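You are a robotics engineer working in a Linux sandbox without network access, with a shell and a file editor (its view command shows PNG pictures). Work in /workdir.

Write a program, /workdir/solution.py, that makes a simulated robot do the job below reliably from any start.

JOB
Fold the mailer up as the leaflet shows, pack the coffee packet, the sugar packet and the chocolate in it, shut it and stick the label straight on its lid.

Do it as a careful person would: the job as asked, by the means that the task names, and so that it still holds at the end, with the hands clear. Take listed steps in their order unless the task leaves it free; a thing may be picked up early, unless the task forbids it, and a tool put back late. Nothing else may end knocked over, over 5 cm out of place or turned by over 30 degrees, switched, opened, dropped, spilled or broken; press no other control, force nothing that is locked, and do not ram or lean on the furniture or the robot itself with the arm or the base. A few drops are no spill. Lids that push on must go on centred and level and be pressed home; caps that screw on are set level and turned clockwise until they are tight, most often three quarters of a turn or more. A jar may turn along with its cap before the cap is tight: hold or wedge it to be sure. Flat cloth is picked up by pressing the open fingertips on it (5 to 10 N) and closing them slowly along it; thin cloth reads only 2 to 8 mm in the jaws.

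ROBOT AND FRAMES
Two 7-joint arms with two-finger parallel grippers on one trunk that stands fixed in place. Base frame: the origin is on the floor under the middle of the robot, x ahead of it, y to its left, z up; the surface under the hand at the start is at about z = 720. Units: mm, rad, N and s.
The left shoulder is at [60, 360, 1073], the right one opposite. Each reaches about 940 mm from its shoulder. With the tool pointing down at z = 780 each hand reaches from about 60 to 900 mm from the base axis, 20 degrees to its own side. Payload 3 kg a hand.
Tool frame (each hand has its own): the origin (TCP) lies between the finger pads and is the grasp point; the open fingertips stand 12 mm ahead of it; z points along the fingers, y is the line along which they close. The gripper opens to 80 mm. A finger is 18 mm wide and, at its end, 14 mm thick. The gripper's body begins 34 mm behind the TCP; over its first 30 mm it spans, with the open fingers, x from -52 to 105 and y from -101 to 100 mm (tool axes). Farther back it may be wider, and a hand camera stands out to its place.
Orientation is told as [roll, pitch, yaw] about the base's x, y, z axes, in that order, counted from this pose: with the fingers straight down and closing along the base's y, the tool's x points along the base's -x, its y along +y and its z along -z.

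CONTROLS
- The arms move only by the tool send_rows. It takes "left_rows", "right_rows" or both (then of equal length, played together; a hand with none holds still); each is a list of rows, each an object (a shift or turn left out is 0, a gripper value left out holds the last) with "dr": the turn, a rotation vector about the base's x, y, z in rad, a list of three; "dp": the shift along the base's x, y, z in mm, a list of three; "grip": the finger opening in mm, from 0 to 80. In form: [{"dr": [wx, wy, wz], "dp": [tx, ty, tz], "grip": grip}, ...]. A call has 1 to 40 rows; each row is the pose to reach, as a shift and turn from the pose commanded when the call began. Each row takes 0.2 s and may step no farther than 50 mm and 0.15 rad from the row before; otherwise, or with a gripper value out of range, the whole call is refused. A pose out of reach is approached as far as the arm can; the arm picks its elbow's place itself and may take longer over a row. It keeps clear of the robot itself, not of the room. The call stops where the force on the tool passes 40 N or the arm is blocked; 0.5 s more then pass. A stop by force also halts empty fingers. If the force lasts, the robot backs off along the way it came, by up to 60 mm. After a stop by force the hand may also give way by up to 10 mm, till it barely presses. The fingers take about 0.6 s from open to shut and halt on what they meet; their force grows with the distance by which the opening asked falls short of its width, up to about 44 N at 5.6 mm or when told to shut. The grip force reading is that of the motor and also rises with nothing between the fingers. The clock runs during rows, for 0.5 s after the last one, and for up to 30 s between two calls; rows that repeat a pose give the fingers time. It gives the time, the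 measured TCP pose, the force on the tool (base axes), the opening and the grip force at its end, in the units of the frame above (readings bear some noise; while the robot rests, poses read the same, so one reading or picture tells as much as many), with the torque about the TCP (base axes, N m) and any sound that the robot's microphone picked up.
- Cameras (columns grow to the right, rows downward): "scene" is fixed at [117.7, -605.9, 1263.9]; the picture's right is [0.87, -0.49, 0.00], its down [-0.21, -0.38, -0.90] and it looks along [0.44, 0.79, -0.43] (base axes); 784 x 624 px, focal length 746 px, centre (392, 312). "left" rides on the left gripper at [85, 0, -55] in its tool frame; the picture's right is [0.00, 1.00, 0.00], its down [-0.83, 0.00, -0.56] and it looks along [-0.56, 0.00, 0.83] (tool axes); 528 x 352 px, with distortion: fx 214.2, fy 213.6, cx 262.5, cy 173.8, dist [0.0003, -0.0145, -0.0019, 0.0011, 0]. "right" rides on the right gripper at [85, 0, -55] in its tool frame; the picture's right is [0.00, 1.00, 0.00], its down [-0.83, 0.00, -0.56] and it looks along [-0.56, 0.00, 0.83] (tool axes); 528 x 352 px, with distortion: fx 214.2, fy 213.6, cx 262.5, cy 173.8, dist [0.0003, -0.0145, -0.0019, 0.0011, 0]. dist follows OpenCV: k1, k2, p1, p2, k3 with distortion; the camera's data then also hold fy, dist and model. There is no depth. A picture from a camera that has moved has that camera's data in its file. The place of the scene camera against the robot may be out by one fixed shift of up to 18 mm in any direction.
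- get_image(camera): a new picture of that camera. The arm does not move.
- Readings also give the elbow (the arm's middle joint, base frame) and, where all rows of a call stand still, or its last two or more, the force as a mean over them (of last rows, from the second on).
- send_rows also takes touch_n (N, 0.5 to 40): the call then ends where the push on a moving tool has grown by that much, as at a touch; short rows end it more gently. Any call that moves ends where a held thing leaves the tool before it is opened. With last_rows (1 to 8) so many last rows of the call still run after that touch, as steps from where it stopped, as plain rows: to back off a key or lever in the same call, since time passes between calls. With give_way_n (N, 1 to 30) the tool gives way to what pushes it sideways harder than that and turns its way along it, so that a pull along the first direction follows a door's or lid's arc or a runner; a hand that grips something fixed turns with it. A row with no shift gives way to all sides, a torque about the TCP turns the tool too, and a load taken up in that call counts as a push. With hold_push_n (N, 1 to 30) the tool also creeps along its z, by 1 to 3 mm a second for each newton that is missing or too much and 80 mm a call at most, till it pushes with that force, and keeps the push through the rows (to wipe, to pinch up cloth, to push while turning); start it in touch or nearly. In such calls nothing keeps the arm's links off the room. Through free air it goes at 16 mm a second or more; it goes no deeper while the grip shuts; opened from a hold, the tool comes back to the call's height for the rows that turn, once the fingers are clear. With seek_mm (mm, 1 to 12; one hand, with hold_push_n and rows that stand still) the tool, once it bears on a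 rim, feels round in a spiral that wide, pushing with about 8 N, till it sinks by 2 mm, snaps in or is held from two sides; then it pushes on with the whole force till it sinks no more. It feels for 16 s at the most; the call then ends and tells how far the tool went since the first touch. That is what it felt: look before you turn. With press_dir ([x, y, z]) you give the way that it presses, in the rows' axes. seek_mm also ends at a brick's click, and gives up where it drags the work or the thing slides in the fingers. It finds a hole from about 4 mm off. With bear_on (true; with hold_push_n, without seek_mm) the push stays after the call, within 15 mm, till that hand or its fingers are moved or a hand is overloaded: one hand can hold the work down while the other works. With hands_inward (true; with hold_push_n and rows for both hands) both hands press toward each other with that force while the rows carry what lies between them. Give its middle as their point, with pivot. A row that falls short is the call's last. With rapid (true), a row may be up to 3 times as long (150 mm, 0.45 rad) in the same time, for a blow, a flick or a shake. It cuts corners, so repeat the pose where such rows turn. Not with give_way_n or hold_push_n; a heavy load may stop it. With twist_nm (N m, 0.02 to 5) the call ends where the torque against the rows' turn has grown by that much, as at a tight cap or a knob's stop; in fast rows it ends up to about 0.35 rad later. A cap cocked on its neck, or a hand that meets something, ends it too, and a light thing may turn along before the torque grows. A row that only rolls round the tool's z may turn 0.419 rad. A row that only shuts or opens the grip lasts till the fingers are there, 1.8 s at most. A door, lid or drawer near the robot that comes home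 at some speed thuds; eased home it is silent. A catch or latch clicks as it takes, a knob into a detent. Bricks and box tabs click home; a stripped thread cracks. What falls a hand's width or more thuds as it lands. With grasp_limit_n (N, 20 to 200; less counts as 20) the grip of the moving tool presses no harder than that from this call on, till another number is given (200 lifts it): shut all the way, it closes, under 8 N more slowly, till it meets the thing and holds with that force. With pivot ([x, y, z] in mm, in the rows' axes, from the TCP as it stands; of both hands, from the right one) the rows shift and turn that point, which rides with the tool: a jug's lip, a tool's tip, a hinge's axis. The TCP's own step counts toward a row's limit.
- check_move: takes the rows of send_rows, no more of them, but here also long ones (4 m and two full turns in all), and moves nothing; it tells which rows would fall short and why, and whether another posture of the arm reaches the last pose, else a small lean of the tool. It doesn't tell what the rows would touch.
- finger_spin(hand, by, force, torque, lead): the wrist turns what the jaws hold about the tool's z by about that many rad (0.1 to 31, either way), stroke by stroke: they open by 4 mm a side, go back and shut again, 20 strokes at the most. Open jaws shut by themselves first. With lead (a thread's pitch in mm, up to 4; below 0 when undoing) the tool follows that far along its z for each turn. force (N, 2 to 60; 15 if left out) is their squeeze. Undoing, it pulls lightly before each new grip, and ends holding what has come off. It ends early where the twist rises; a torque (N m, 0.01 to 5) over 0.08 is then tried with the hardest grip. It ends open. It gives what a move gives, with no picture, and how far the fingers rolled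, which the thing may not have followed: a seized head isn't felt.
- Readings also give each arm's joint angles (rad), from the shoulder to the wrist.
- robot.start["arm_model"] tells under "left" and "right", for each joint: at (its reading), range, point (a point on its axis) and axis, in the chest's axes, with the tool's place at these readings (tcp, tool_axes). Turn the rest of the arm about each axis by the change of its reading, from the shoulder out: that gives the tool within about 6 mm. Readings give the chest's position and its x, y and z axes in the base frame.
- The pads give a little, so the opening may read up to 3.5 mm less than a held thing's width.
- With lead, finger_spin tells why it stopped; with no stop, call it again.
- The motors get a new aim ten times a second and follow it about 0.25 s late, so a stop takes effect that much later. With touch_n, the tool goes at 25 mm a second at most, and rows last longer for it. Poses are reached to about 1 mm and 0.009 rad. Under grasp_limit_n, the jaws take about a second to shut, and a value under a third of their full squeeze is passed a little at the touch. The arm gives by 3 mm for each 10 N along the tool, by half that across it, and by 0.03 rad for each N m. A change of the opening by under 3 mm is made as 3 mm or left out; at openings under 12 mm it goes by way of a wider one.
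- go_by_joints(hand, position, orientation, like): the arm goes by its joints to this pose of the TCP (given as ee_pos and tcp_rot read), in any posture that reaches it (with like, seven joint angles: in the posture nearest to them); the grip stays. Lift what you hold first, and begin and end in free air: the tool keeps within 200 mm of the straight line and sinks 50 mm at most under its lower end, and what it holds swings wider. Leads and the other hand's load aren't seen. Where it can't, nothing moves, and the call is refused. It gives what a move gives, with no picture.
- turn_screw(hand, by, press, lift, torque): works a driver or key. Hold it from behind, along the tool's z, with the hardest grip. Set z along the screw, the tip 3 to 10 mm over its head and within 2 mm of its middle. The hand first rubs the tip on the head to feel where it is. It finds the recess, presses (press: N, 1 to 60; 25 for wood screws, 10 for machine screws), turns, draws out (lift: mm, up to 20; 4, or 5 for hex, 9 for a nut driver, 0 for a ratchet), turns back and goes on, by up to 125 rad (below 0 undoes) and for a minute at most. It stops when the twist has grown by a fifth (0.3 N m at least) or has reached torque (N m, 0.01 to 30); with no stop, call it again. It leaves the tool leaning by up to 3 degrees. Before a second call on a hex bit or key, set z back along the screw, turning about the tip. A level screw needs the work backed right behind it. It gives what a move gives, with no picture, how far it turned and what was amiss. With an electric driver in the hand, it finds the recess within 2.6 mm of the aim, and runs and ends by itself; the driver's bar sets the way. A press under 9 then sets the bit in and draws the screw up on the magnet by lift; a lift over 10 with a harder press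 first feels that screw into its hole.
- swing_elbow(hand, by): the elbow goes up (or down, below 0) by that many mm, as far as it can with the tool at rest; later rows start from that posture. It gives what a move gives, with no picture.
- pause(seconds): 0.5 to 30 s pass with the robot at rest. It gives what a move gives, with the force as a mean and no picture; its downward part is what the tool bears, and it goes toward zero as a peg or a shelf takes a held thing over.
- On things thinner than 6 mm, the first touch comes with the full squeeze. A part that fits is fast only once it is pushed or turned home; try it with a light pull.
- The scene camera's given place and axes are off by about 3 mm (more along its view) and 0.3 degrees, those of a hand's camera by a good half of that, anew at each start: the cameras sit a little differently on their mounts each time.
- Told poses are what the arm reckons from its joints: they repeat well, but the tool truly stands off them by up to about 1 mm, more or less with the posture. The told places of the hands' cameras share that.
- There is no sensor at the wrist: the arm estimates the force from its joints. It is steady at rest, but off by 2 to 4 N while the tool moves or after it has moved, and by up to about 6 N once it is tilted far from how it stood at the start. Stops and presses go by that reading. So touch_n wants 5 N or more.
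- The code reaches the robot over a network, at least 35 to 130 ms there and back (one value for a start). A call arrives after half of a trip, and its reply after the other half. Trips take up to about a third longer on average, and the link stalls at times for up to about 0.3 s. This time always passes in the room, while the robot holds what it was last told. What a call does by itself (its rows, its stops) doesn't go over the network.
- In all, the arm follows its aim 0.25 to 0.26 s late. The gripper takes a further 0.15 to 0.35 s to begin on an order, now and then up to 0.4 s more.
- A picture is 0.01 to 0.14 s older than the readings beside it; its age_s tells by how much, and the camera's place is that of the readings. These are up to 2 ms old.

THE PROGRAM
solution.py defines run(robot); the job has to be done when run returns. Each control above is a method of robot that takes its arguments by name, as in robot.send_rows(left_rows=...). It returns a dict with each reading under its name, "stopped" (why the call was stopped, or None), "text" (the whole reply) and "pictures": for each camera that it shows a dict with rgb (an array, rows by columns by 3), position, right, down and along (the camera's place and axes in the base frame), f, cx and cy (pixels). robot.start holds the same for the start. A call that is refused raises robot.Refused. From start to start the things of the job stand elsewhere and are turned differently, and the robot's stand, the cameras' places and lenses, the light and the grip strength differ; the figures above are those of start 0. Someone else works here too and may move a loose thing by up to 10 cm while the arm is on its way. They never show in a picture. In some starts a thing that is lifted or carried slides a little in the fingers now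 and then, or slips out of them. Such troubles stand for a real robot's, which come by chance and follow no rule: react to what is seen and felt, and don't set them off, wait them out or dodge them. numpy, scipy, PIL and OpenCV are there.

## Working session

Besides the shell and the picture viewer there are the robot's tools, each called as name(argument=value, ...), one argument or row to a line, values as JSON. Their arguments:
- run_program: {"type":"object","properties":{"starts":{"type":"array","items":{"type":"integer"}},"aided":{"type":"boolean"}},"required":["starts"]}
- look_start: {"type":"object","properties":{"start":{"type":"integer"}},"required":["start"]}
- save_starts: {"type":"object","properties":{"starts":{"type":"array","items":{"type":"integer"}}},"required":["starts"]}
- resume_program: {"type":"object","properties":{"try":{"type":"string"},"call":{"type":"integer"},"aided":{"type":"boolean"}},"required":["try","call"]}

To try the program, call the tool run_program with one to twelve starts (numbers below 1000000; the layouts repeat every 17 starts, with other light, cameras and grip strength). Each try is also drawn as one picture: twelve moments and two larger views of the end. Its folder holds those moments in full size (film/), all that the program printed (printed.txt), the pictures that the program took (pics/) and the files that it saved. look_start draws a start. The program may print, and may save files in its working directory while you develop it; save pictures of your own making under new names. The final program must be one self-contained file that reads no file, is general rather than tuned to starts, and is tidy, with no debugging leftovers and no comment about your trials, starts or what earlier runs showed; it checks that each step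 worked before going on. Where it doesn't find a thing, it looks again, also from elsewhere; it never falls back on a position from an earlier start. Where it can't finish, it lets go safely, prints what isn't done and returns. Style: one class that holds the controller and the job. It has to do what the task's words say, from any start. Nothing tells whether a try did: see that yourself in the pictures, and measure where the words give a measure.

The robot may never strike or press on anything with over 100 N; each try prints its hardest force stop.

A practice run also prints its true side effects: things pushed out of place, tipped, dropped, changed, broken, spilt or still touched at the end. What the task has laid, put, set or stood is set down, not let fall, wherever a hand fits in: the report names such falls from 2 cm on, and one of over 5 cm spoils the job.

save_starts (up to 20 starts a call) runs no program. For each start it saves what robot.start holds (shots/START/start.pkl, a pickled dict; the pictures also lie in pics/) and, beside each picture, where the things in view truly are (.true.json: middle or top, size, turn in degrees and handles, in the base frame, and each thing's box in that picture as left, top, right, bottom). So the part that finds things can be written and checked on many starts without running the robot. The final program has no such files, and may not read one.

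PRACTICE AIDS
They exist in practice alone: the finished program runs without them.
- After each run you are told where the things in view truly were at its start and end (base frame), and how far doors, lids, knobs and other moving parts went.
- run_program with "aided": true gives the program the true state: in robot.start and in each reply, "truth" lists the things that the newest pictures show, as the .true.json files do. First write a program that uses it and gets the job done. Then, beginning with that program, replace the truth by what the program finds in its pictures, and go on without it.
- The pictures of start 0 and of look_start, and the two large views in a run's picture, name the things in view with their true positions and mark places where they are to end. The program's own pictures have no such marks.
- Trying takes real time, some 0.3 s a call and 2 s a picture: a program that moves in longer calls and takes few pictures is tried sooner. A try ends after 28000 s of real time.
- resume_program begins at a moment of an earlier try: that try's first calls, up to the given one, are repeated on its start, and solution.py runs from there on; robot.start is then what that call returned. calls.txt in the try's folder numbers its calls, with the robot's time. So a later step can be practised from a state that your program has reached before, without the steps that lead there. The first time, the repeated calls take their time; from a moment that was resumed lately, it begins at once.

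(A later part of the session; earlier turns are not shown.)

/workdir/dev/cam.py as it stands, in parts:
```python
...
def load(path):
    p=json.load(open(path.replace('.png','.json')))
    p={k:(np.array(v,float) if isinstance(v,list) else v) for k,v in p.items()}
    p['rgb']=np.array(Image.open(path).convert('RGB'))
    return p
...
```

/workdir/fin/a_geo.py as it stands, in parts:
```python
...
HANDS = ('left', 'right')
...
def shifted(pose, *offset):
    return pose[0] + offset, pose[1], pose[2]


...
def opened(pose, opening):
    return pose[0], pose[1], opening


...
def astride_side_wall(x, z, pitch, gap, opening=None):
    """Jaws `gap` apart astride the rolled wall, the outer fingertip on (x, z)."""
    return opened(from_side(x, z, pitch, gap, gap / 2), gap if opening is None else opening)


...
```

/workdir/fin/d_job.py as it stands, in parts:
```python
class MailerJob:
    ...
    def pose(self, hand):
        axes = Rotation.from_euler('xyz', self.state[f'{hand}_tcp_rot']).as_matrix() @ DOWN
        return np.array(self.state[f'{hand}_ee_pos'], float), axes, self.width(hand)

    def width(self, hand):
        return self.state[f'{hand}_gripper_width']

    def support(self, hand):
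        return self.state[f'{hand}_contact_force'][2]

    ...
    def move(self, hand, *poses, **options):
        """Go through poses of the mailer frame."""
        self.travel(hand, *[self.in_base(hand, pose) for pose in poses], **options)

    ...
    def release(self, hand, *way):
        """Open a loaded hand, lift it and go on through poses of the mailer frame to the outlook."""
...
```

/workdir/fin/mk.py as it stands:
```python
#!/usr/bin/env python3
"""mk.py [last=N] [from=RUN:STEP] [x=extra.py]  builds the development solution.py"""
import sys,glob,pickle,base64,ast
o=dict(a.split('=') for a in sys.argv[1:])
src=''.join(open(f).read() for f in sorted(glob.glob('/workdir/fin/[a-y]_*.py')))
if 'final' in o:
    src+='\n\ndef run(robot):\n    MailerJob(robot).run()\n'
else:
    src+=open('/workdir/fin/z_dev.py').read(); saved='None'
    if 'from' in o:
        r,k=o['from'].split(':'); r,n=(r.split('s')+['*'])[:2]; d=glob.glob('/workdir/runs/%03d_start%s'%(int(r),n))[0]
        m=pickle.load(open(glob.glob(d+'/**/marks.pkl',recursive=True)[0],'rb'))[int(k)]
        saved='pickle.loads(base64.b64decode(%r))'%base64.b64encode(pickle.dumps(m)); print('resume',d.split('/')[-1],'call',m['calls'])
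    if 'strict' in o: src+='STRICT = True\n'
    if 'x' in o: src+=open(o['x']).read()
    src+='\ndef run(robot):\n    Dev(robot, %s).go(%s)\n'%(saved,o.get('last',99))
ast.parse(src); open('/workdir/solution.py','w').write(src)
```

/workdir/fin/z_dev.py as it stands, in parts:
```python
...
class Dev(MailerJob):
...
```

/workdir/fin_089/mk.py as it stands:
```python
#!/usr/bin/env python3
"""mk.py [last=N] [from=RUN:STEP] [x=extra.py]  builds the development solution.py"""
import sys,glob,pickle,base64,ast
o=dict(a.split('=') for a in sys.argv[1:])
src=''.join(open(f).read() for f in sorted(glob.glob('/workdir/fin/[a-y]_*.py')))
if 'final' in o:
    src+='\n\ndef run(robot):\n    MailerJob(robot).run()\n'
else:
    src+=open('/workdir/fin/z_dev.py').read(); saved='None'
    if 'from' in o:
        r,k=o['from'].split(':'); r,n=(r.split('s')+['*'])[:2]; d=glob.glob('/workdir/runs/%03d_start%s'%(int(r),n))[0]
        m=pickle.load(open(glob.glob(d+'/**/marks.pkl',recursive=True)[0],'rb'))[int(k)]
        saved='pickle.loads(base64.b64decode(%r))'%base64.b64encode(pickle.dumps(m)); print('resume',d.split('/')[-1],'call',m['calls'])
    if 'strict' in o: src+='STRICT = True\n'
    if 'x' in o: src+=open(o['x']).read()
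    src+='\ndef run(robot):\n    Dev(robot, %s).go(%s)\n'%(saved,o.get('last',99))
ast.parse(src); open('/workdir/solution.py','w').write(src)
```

View /workdir/view/a.png

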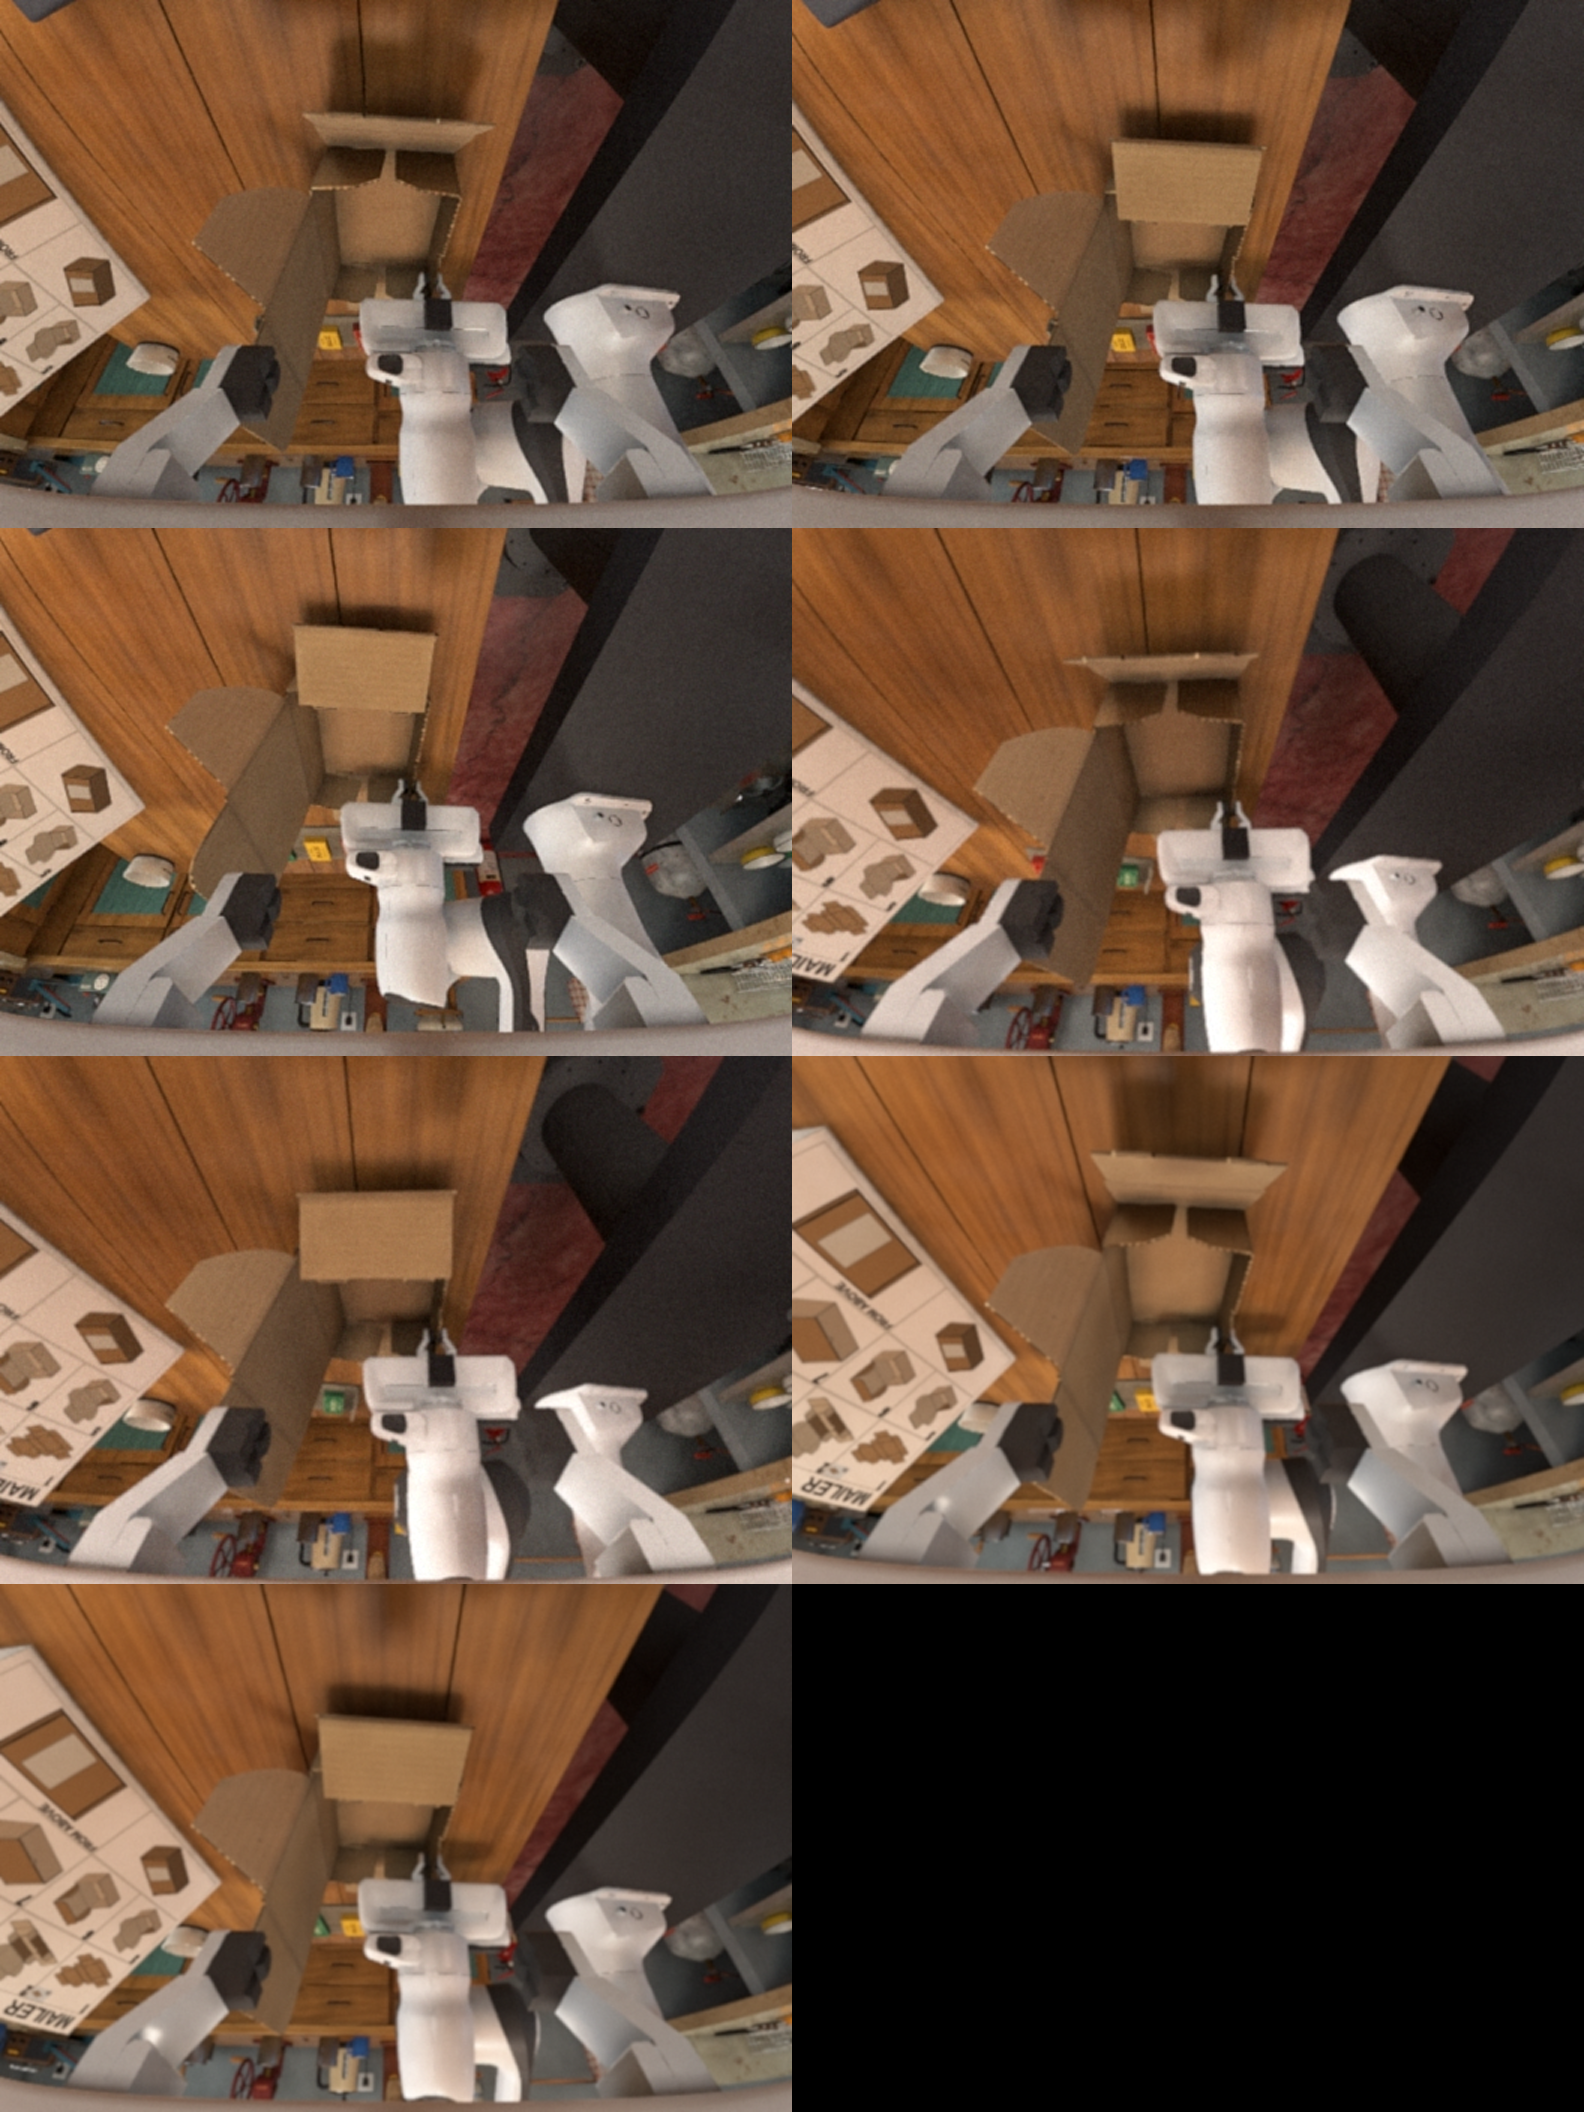

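```bash
cd /workdir; cat > dev/clicks.py <<'E'
import pickle,glob,numpy as np,os
for d in sorted(glob.glob('/workdir/runs/*')):
    n=int(os.path.basename(d)[:3])
    if n<60 or not os.path.exists(d+'/log.pkl'): continue
    try: L=[e for e in pickle.load(open(d+'/log.pkl','rb')) if isinstance(e,dict) and e.get('kind')=='move']
    except Exception as x: continue
    seqs=[];cur=[]
    for e in L:
        if 'roll' in e['where']: cur.append(e)
        elif cur: seqs.append(cur);cur=[]
    if cur: seqs.append(cur)
    for s in seqs:
        h=[k for k in s[0]['hands']][-1]
        t=[e for e in s if e[h+'_gripper_width']<23 and e[h+'_gripper_width']>5]
        if t: print(os.path.basename(d),h[0],' '.join('%.1f/%.0f/%.0f%s'%(e[h+'_gripper_width'],e[h+'_contact_force'][2],e[h+'_ee_pos'][2]-720,'*' if 'click' in e['text'] else '') for e in t))
E
python dev/clicks.py; ls runs | wc -l; grep -l click runs/0[0-7]*/printed.txt | head -30; cat runs/095_start0/printed.txt | tail -5; ls runs/095_start0
```

```text
088_start7 r 10.1/2/48 8.9/2/49 9.1/3/49 9.1/12/49 9.1/21/49 9.1/24/48 9.4/26/46* 9.4/1/46
088_start7 l 10.1/4/48 9.1/0/49 9.1/1/49 9.1/9/49 9.1/17/49 9.4/19/47 9.6/22/47* 9.6/-0/47
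089_start10 r 18.6/2/47 9.2/2/48 9.4/0/48 9.4/8/48 9.4/16/48 9.4/20/47 9.5/24/46* 9.4/0/46
089_start10 l 14.6/4/49 9.2/2/48 9.4/2/48 9.4/12/48 9.5/17/47 9.5/21/47* 9.5/1/47
089_start12 l 22.2/3/47 16.6/-1/47 12.7/3/48 11.7/0/48 9.3/-1/47* 9.3/3/47
095_start0 r 9.9/4/46 8.8/-3/46 9.0/-2/46 9.0/7/46 9.0/14/46 9.0/20/46 9.0/25/46 9.1/27/45 9.0/-2/45
095_start1 l 19.2/2/48 9.2/5/48 9.2/2/48 9.2/10/48 9.5/17/47 9.5/19/47* 9.5/2/47
095_start12 l 22.9/2/48 17.7/-0/48 13.2/-0/49 12.0/2/49 10.4/0/48 9.1/-4/48 9.1/-3/48 9.1/6/48 9.1/15/48 9.1/21/48 9.3/24/47 9.5/28/45* 9.5/1/46
095_start14 r 21.3/0/47 14.0/-0/48 10.4/-4/48 9.5/-0/48 9.5/9/48 9.5/17/48* 9.5/4/48
095_start14 l 21.0/4/48 12.6/0/48 10.4/-0/48 9.5/1/48* 9.5/3/48
095_start15 r 20.0/8/47 9.2/5/47 9.2/3/47 9.2/12/47 9.2/20/47 9.5/24/46 9.5/28/46* 9.5/3/46
095_start15 l 16.0/3/47 9.2/-1/47 9.5/-1/47 9.5/6/47 9.5/14/47 9.5/20/47 9.5/24/46* 9.5/2/46
095_start16 r 10.1/6/47 8.8/2/47 8.8/1/47 8.8/9/47 9.0/17/47 9.0/23/47 9.0/25/46 9.0/28/45 9.0/0/46 10.4/0/231
095_start3 r 20.2/3/47 13.4/4/48 10.4/3/48 9.5/2/48 9.5/10/48 9.5/18/48 9.5/23/47* 9.5/5/47
095_start3 l 22.1/-0/48 15.7/-2/48 12.3/-2/49 11.5/0/49 9.5/-2/48* 9.5/2/48
095_start5 r 19.1/3/48 9.4/-3/48 9.4/-1/48 9.4/6/48 9.4/15/48 9.4/20/47 9.4/24/47* 9.4/0/47
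095_start5 l 21.1/1/47 11.7/2/48 9.4/-0/48 9.4/8/47 9.4/17/47 9.4/21/46* 9.4/5/46
124
runs/064_start7/printed.txt
runs/065_start7/printed.txt
runs/077_start7/printed.txt
  TROUBLE c312 stopped in row 16 (right hand): the force on the tool passed its limit at 41 N (the readings are from after th [('roll_side_wall', 1243)]
 side_wall_is_l c317 [432 134 -94] e[0.3 1.6 0.8] q0.00 back=84(80) ROW=50
 side_wall_is_l c320 [432 134 -94] e[0.3 1.6 0.8] q0.00 back=84(80) ROW=50
 side_wall_is_l c323 [432 134 -94] e[0.3 1.5 0.8] q0.00 back=84(80) ROW=50
FAIL #4 the mailer is not to be seen [('fold_side_walls', 1275), ('attempt', 1574), ('attempt', 868), ('loud_check', 1569), ('side_wall_is_locked', 1267), ('look', 902)]
calls.txt
dev.txt
film
film.png
log.pkl
looks.pkl
marks.pkl
pics
printed.txt
solution.py
```

```bash
cd /workdir; cat dev/x1.py; ls dev; sed -n 285,300p runs/095_start0/calls.txt | cut -c1-150; cat fin/fake.py | head -60
```

```text
def guw(self):
    N=('base','lift','back','lid','left wing','front')
    self.aim={h:self.pose(h) for h in HANDS}
    self.place=np.array([397.,109,-89]); self.look({}); self.drag_to_edge(); self.see('drag',*N)
    start = under_wing(20)
    self.move('left', (np.array([260, 200, 200]), pointing((-0.8, 0, -0.6), -Y), 0), shifted(start, 70, 0, 90))
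    self.move('right', upright(0, -138, 130, -90), upright(0, -138, 26, -90))
    self.move('right', upright(0, -138, 15 - 0.5 * (129 + self.edge - self.place[0]), -90), step=3)
    self.see('rock',*N,cams=('scene','left'))
    self.move('left', shifted(start, 60, 0, 10))
    self.move('left', start, step=15)
    self.move('right', upright(0, -138, 30, -90), step=3)
    self.move('right', upright(0, -138, 90, -90))
    self.see('rest',*N,cams=('scene','left'))
    pose = np.array([0, -14, 10.0]), leaning(0, -19, -90), 80
    self.move('right', shifted(pose, 0, 0, 80)); self.see('over',*N,cams=('scene','right'))
    self.tidy_arm('right'); self.see('tidy',*N)
    self.move('right', shifted(pose, 0, 0, 36)); self.see('z46',*N)
    for z in (26,20,14,8,4):
        self.move('right', shifted(pose, 0, 0, z), step=2); self.see('z%d'%(z+10),*N)
    self.see('press',*N,cams=('scene','left','right'))
    raise KeyError('end')
MailerJob.get_under_wing=guw
base.py
cam.py
clicks.py
clr.py
d_job_old.txt
data.py
e024.py
e1.py
ed.py
ev.py
ev2.py
geo.py
kin.py
lib.py
log1.pkl
mk.sh
model.py
mont.py
moves.py
opt.py
opt1.py
opt2.py
s1.py
s2.py
s3.py
s4.py
s5.py
s6.py
s7.py
t1.py
t2.py
t3.py
tail.sh
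v1.py
x1.py
285 601.2 s go_by_joints
286 602.7 s send_rows
287 604.4 s send_rows
288 607.0 s send_rows
289 614.0 s send_rows
290 615.8 s send_rows
291 618.0 s send_rows
292 619.1 s send_rows
293 620.7 s send_rows
294 621.8 s send_rows
295 622.8 s send_rows
296 623.9 s send_rows
297 625.0 s send_rows
298 626.0 s send_rows
299 627.1 s send_rows
300 628.8 s send_rows
# offline dry run with a fake robot: catches plain errors and prints clearance warnings
import sys,pickle,time; sys.path.insert(0,'/workdir/dev'); import cam
exec(open('/workdir/solution.py').read())
EDGE={0:291,1:339,2:342,3:339,4:239,5:339,6:237,7:339,8:340,9:290,10:342,11:310,12:289,13:295,14:275,15:242,16:240}
END={0:-436,10:-489,15:-489,7:-635,4:-639}
class Fake:
    class Refused(Exception): pass
    def __init__(s,n):
        s.n=n; s.start=cam.start(n); s.st=dict(s.start); s.T=cam.truth(n); s.rows=0
    def send_rows(s,left_rows=None,right_rows=None,**kw):
        st=dict(s.st); st['stopped']=None; st['text']=''
        for h,rows in (('left',left_rows),('right',right_rows)):
            if rows:
                assert len(rows)<=40; p=np.zeros(3); r=Rotation.identity()
                for row in rows:
                    assert np.linalg.norm(row['dp']-p)<=50; q=Rotation.from_rotvec(row['dr']); assert (q*r.inv()).magnitude()<=0.15; p=np.array(row['dp']); r=q
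                    if 'grip' in row: assert 0<=row['grip']<=80,row; st[h+'_gripper_width']=row['grip']
                st[h+'_ee_pos']=st[h+'_ee_pos']+p; st[h+'_tcp_rot']=(r*Rotation.from_euler('xyz',st[h+'_tcp_rot'])).as_euler('xyz'); n=len(rows)
        st['time']+=0.2*n+0.6; s.st=st; return st
    def go_by_joints(s,**kw): return s.st
class Dry(Dev):
    def match(s,guess,hands):
        s.shape.update({k:v[0] for k,v in guess.items()}); name=next(f.name for f in traceback.extract_stack()[-2::-1] if f.name!='look')
        for k in guess:
            for key,v in {'back_wall_stands':{'back':88},'flap_is_up':{'outer wall':46},'wing_is_back':{'wing':-52},'ears_are_folded':{'ear':86},'ear_is_folded':{'ear':86},'back_wall_is_square':{'back':86},'side_wall_is_locked':{'outer wall':90},'wing_is_in':{'wing':87},'tuck_is_bent':{'tuck':66},'lid_is_shut':{'lid':91}}.get(name,{}).items():
                if k.endswith(key): s.shape[k]=v
        if name=='start_back_crease': s.notes.append('bw%s'%s.place.round().astype(int).tolist())
        if name=='get_under_wing': s.notes.append('rock%s'%s.place.round().astype(int).tolist()); s.shape['back']=28
        if name=='back_wall_stands': s.place=s.place-(18,0,0)
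        return [1]
    def find(s,name): t=s.robot.r.T[name]; return np.array(t['centre'])+SIZES[name][2]/2*Z,t['yaw']
    def survey(s):
        T=s.robot.r.T; n=s.robot.r.n; s.edge=EDGE[n]; s.place=np.array([*T['mailer']['centre'][:2],T['mailer']['yaw']])
        things={k:s.find(k) for k in SIZES}; s.obstacles=blocks_in_the_way(things,END.get(n,things['label'][0][1]-190))
        s.travel_both(**{h:[s.outlook(h)] for h in HANDS})
    def bear(s,h,f): s.loaded.add(h)
    def seize(s,h,*a,**k): s.grip(h,3)
    def width(s,h): return max(3,super().width(h))
    def shot(s,c): return s.robot.start['pictures'][c]
    def is_packed(s,n): super().is_packed(n); return True
    def label_on_lid(s): return 19,0,0
    def hold(s,h,work,*a):
        super().hold(h,work,*a); s.notes.append('%s%s:%.0f'%(h[0],s.place.round().astype(int).tolist(),clearance(work,s.place,s.obstacles)))
    def send(s,paths,resume=True,**kw):
        where='%s:%d'%next((f.name,f.lineno) for f in traceback.extract_stack()[::-1] if f.name not in SKIP)
        for h,path in paths.items():
            d=min(np.linalg.norm(backed(p,207)[0]-SHOULDERS[h]) for p in path)
            if d<305: s.warn[where+h[0]+' W']=min(round(d),s.warn.get(where+h[0]+' W',999))
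            P=np.vstack([hand_points(opened(p,s.width(h) if p[2] is None else p[2]),30) for p in path])-TABLE*Z
            obs={n:o for k,(n,o) in enumerate(s.obstacles.items()) if not (k>=2 and s.tag in (6,7,8)) and not (k==1 and s.tag==10)}
            if obs:
                c=clearance((P,[]),(0,0,0),obs)
                if c<8: s.warn[where+h[0]+' C']=min(round(c),s.warn.get(where+h[0]+' C',999))
        MailerJob.send(s,paths,**kw) if FAST else super().send(paths,**kw)
import os; os.chdir('/tmp'); FAST=len(sys.argv)>2
for n in sys.argv[1:]:
    t=time.time(); D=Dry(Fake(int(n))); D.warn={}; D.notes=[]; D.go(int(os.environ.get('LAST',99))); print(n,'%.0fs'%(time.time()-t),round(D.state['time']),D.robot.calls,*D.notes,'\n   ',D.warn)
```

```bash
cd /workdir; python - <<'E'
import pickle,numpy as np
for n,c in ((0,289),(16,330)):
    L=pickle.load(open('/workdir/runs/095_start%d/log.pkl'%n,'rb'))
    e=[e for e in L if e['kind']=='move' and e['call']==c][0]; print(n,e['place'].tolist(),e['left_ee_pos'],e['left_contact_force'])
    l=[e for e in L if e['kind']=='look' and e['call']<c][-1]; print({k:round(float(v)) for k,v in l['got'][1].items()})
E
cat > dev/x2.py <<'E'
def exp(self):
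    N=('back','right outer wall','right wall top','right inner wall','right back ear','right front ear'); hand='right'
    self.place=np.array(PLACE); self.aim={h:self.pose(h) for h in HANDS}; self.aim['left']=opened(shifted(self.aim['left'],0,0,-4),0)
    self.loaded={'left','right'}; self.holder='left'
    def see(t,c=('scene','left','right')):
        self.see(t,*N,cams=c); print('      w %.1f z %.1f'%(self.width(hand),self.pose(hand)[0][2]-720),'CLICK'*('click' in self.state['text']))
    see('a')
    self.move(hand, *[astride_side_wall(110, 36, pitch, 28) for pitch in (92, 94, 96)], grasp_limit_n=200)
    self.move(hand, *[astride_side_wall(109.5, 36, 96, 18, 0)] * 5); see('b')
    self.move(hand, *[astride_side_wall(109.5, 36, 90, 10, 0)] * 2); see('c')
    for z in (33, 30, 27, 24, 22, 20):
        self.move(hand, *[opened(astride_side_wall(109.3, z, 90, 10), None)] * 2, grasp_limit_n=20); see('p%d'%z,('scene','left'))
        if 'click' in self.state['text'] or self.support(hand) > 33: break
    self.move(hand, *[opened(astride_side_wall(109.3, 33, 90, 10), None)] * 2)
    self.move(hand, *[astride_side_wall(111, 33, 90, 14)] * 6); see('o')
    for z in (32, 30, 28, 26, 24):
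        self.move(hand, *[astride_side_wall(111, z, 90, 14)] * 2); see('q%d'%z,('scene','left'))
        if self.support(hand) > 12: break
    self.move(hand, *[astride_side_wall(109.3, z, 90, 10, 0)] * 6); see('s')
    for z in (z-2,z-4):
        self.move(hand, *[opened(astride_side_wall(109.3, z, 90, 10), None)] * 2); see('r%d'%z,('scene','left'))
        if self.support(hand) > 30: break
    eased = opened(astride_side_wall(109.3, 35, 90, 10), None)
    self.move(hand, eased, eased)
    self.release(hand, shifted(eased, 100, 0, 110)); see('end')
Dev.steps=lambda s:[('x',lambda:None)]*4+[('x',lambda:exp(s))]
E
```

```text
0 [431.89956111505387, 134.144499804156, -93.92339921491983] [368.3, 212.7, 773.4] [0.2, 1.7, 11.9]
{'base': 0, 'front': 90, 'back': 83, 'lid': 0, 'tuck': 0, 'left front ear': 85, 'left back ear': 84, 'left wing': -50, 'left outer wall': 0, 'left wall top': 0, 'left inner wall': 0, 'right front ear': 84, 'right back ear': 81, 'right wing': -50, 'right outer wall': 48, 'right wall top': 4, 'right inner wall': 2, 'lift': 0}
16 [464.18585709671413, 65.92857668328386, -94.0168087842784] [399.2, 142.9, 772.5] [-0.6, 1.9, 18.4]
{'base': 0, 'front': 90, 'back': 84, 'lid': 2, 'tuck': 0, 'left front ear': 84, 'left back ear': 85, 'left wing': -50, 'left outer wall': 0, 'left wall top': 0, 'left inner wall': 0, 'right front ear': 83, 'right back ear': 78, 'right wing': -50, 'right outer wall': 47, 'right wall top': 0, 'right inner wall': 0, 'lift': 0}
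```

```bash
cd /workdir; echo "PLACE=[431.9,134.14,-93.92]" >> dev/x2.py; cd fin; ./mk.py from=95s0:4 x=/workdir/dev/x2.py
```

```text
resume 095_start0 call 254
```

resume_program(
  try="095_start0",
  call=289,
  aided=true,
)

```text
start 0: the program ran to its end; ended at 655 s after 65 calls; force stops 0; side effects: parcel front is still touched; picture: runs/096_start0/film.png
truly, at the start (base frame, mm): mailer middle [459.0, 109.0, 721.0], turned -54.0 degrees; coffee packet middle [476.0, 484.0, 738.0], turned -85.0 degrees; mailer inside top [462.0, 111.0, 723.0], turned -54.0 degrees; sugar packet middle [564.0, 487.0, 737.0], turned -90.0 degrees; chocolate middle [652.0, 490.0, 736.0], turned -86.0 degrees; label middle [600.0, -202.0, 795.0], turned -71.0 degrees; mailer front wall middle [373.0, 48.0, 721.0], turned to 0.0 degrees (shut 90.0, open 0.0); mailer left back ear middle [464.0, 281.0, 721.0], turned to 0.0 degrees (shut 90.0, open 0.0); mailer left lid wing middle [557.0, 333.0, 721.0], turned to 0.0 degrees (shut 90.0, open 0.0); mailer right front ear middle [454.0, -62.0, 721.0], turned to -0.0 degrees (shut 90.0, open 0.0); order board middle [571.0, 487.0, 735.0], turned -88.0 degrees; mailer left inner wall middle [328.0, 291.0, 721.0], turned to 0.0 degrees (shut 90.0, open 0.0); mailer right outer wall middle [543.0, -9.0, 721.0], turned to 0.0 degrees (shut 90.0, open 0.0); mailer left wall top middle [351.0, 259.0, 721.0], turned to 0.0 degrees (shut 90.0, open 0.0); mailer left outer wall middle [374.0, 227.0, 721.0], turned to 0.0 degrees (shut 90.0, open 0.0); mailer left front ear middle [294.0, 159.0, 721.0], turned to -0.0 degrees (shut 90.0, open 0.0)
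truly, at the end (base frame, mm): mailer middle [431.0, 134.0, 722.0], turned -94.0 degrees; coffee packet middle [476.0, 484.0, 738.0], turned -85.0 degrees; mailer inside top [435.0, 134.0, 723.0], turned -94.0 degrees; sugar packet middle [564.0, 487.0, 737.0], turned -90.0 degrees; chocolate middle [652.0, 490.0, 736.0], turned -86.0 degrees; label middle [600.0, -202.0, 795.0], turned -71.0 degrees; mailer left front ear middle [402.0, 244.0, 757.0], turned to 86.5 degrees (shut 90.0, open 0.0); mailer front wall middle [363.0, 139.0, 758.0], turned to 89.9 degrees (shut 90.0, open 0.0); mailer left outer wall middle [442.0, 279.0, 722.0], turned to 0.4 degrees (shut 90.0, open 0.0); mailer left back ear middle [482.0, 238.0, 761.0], turned to 85.6 degrees (shut 90.0, open 0.0); mailer back wall middle [505.0, 129.0, 758.0], turned to 82.4 degrees (shut 90.0, open 0.0); mailer left inner wall middle [448.0, 358.0, 722.0], turned to -0.0 degrees (shut 90.0, open 0.0); mailer right front ear middle [386.0, 31.0, 757.0], turned to 87.2 degrees (shut 90.0, open 0.0); mailer lid middle [518.0, 128.0, 861.0], turned to 0.7 degrees (shut 90.0, open 0.0); mailer right inner wall middle [422.0, 14.0, 797.0], turned to 71.1 degrees (shut 90.0, open 0.0); mailer right lid wing middle [531.0, 12.0, 859.0], turned to -51.5 degrees (shut 90.0, open 0.0)
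truly, parts that move: mailer front wall turns from 90 (shut) to 0 (open) degrees: 0 at the start, -5.4 to 90.7 on the way, 89.9 at the end; mailer left back ear turns from 90 (shut) to 0 (open) degrees: 0 at the start, -13.8 to 150.3 on the way, 85.6 at the end; mailer left lid wing turns from 90 (shut) to 0 (open) degrees: 0 at the start, -98.4 to 16.9 on the way, -52 at the end; mailer right front ear turns from 90 (shut) to 0 (open) degrees: -0 at the start, -0 to 142.3 on the way, 87.2 at the end; mailer left inner wall turns from 90 (shut) to 0 (open) degrees: 0 at the start, 0 to 0 on the way, -0 at the end; mailer right outer wall turns from 90 (shut) to 0 (open) degrees: 0 at the start, 0 to 90.3 on the way, 50.9 at the end; mailer left wall top turns from 90 (shut) to 0 (open) degrees: 0 at the start, 0 to 0.1 on the way, 0.1 at the end; mailer left outer wall turns from 90 (shut) to 0 (open) degrees: 0 at the start, 0 to 0.5 on the way, 0.4 at the end
 see a c257 [431.1 134.2 -94.2] roll0 back=82 ROW=88 RWT=66 RIW=75 RBE=89 RFE=90 [ 1  1 17] [ 0 -4  3]
      w 39.8 z 49.3 
   RESUME c258 stopped in row 3 (right hand): the held thing left the tool; the comma
 see b c263 [432.  136.3 -93.9] roll-0 back=83 ROW=90 RWT=66 RIW=114 RBE=90 RFE=90 [-1  9 16] [ -1 -11   0]
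      w 9.8 z 47.4 
 see c c267 [431.2 134.8 -94.2] roll0 back=83 ROW=90 RWT=60 RIW=120 RBE=90 RFE=90 [ 0  5 17] [ 1 -1 -6]
      w 8.8 z 47.4 
 see p33 c270 [431.2 134.7 -94.2] roll0 back=83 ROW=90 RWT=60 RIW=120 RBE=90 RFE=90 [ 0  4 13] [-1 -3  3]
      w 9.0 z 47.4 
 see p30 c273 [431.2 134.7 -94.2] roll0 back=83 ROW=90 RWT=60 RIW=120 RBE=90 RFE=90 [ 0  4 12] [-4 -5 12]
      w 9.0 z 47.4 
 see p27 c276 [431.2 134.7 -94.2] roll0 back=83 ROW=90 RWT=60 RIW=119 RBE=90 RFE=90 [ 0  4 13] [-6 -6 20]
      w 9.0 z 47.3 
 see p24 c279 [431.2 134.7 -94.2] roll0 back=83 ROW=90 RWT=61 RIW=119 RBE=90 RFE=90 [ 1  4 12] [-8 -8 27]
      w 9.0 z 47.1 
 see p22 c282 [431.3 134.7 -94.2] roll0 back=83 ROW=90 RWT=61 RIW=118 RBE=90 RFE=90 [ 1  4 12] [-8 -8 29]
      w 9.0 z 45.8 
 see p20 c285 [431.3 134.7 -94.2] roll0 back=83 ROW=90 RWT=62 RIW=117 RBE=90 RFE=90 [ 1  4 12] [ -6 -10  32]
      w 9.0 z 44.6 
 see o c290 [431.  134.6 -94.3] roll0 back=83 ROW=90 RWT=61 RIW=114 RBE=90 RFE=90 [ 0  4 14] [-2  0 -2]
      w 14.2 z 45.0 
 see q32 c293 [431.1 134.6 -94.3] roll0 back=83 ROW=90 RWT=61 RIW=114 RBE=90 RFE=90 [ 1  3 11] [-1  0  1]
      w 14.2 z 44.9 
 see q30 c296 [431.1 134.5 -94.3] roll0 back=83 ROW=90 RWT=63 RIW=112 RBE=90 RFE=90 [ 0  4 13] [0 1 5]
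      w 14.2 z 44.7 
 see q28 c299 [431.2 134.6 -94.3] roll0 back=84 ROW=90 RWT=66 RIW=109 RBE=90 RFE=90 [ 1  4 13] [-1 -2  8]
      w 14.1 z 44.4 
 see q26 c302 [431.2 134.5 -94.4] roll0 back=84 ROW=90 RWT=70 RIW=105 RBE=90 RFE=90 [ 1  4 13] [-3 -2 13]
      w 14.1 z 44.0 
 see s c306 [431.1 134.5 -94.3] roll0 back=84 ROW=90 RWT=69 RIW=108 RBE=90 RFE=90 [ 1  4 13] [-4 -3 14]
      w 11.5 z 43.9 
 see r24 c309 [431.2 134.5 -94.3] roll0 back=84 ROW=90 RWT=69 RIW=109 RBE=90 RFE=90 [ 1  4 13] [-7 -7 20]
      w 9.9 z 43.9 
 see r22 c312 [431.2 134.6 -94.3] roll0 back=84 ROW=90 RWT=69 RIW=109 RBE=90 RFE=90 [ 1  4 12] [-8 -8 26]
      w 9.9 z 43.9 
 see end c319 [431.4 134.1 -94.3] roll-0 back=82 ROW=51 RWT=38 RIW=71 RBE=82 RFE=87 [ 1  2 11] [-1 -1 -1]
      w 80.0 z 290.6 
DONE
```

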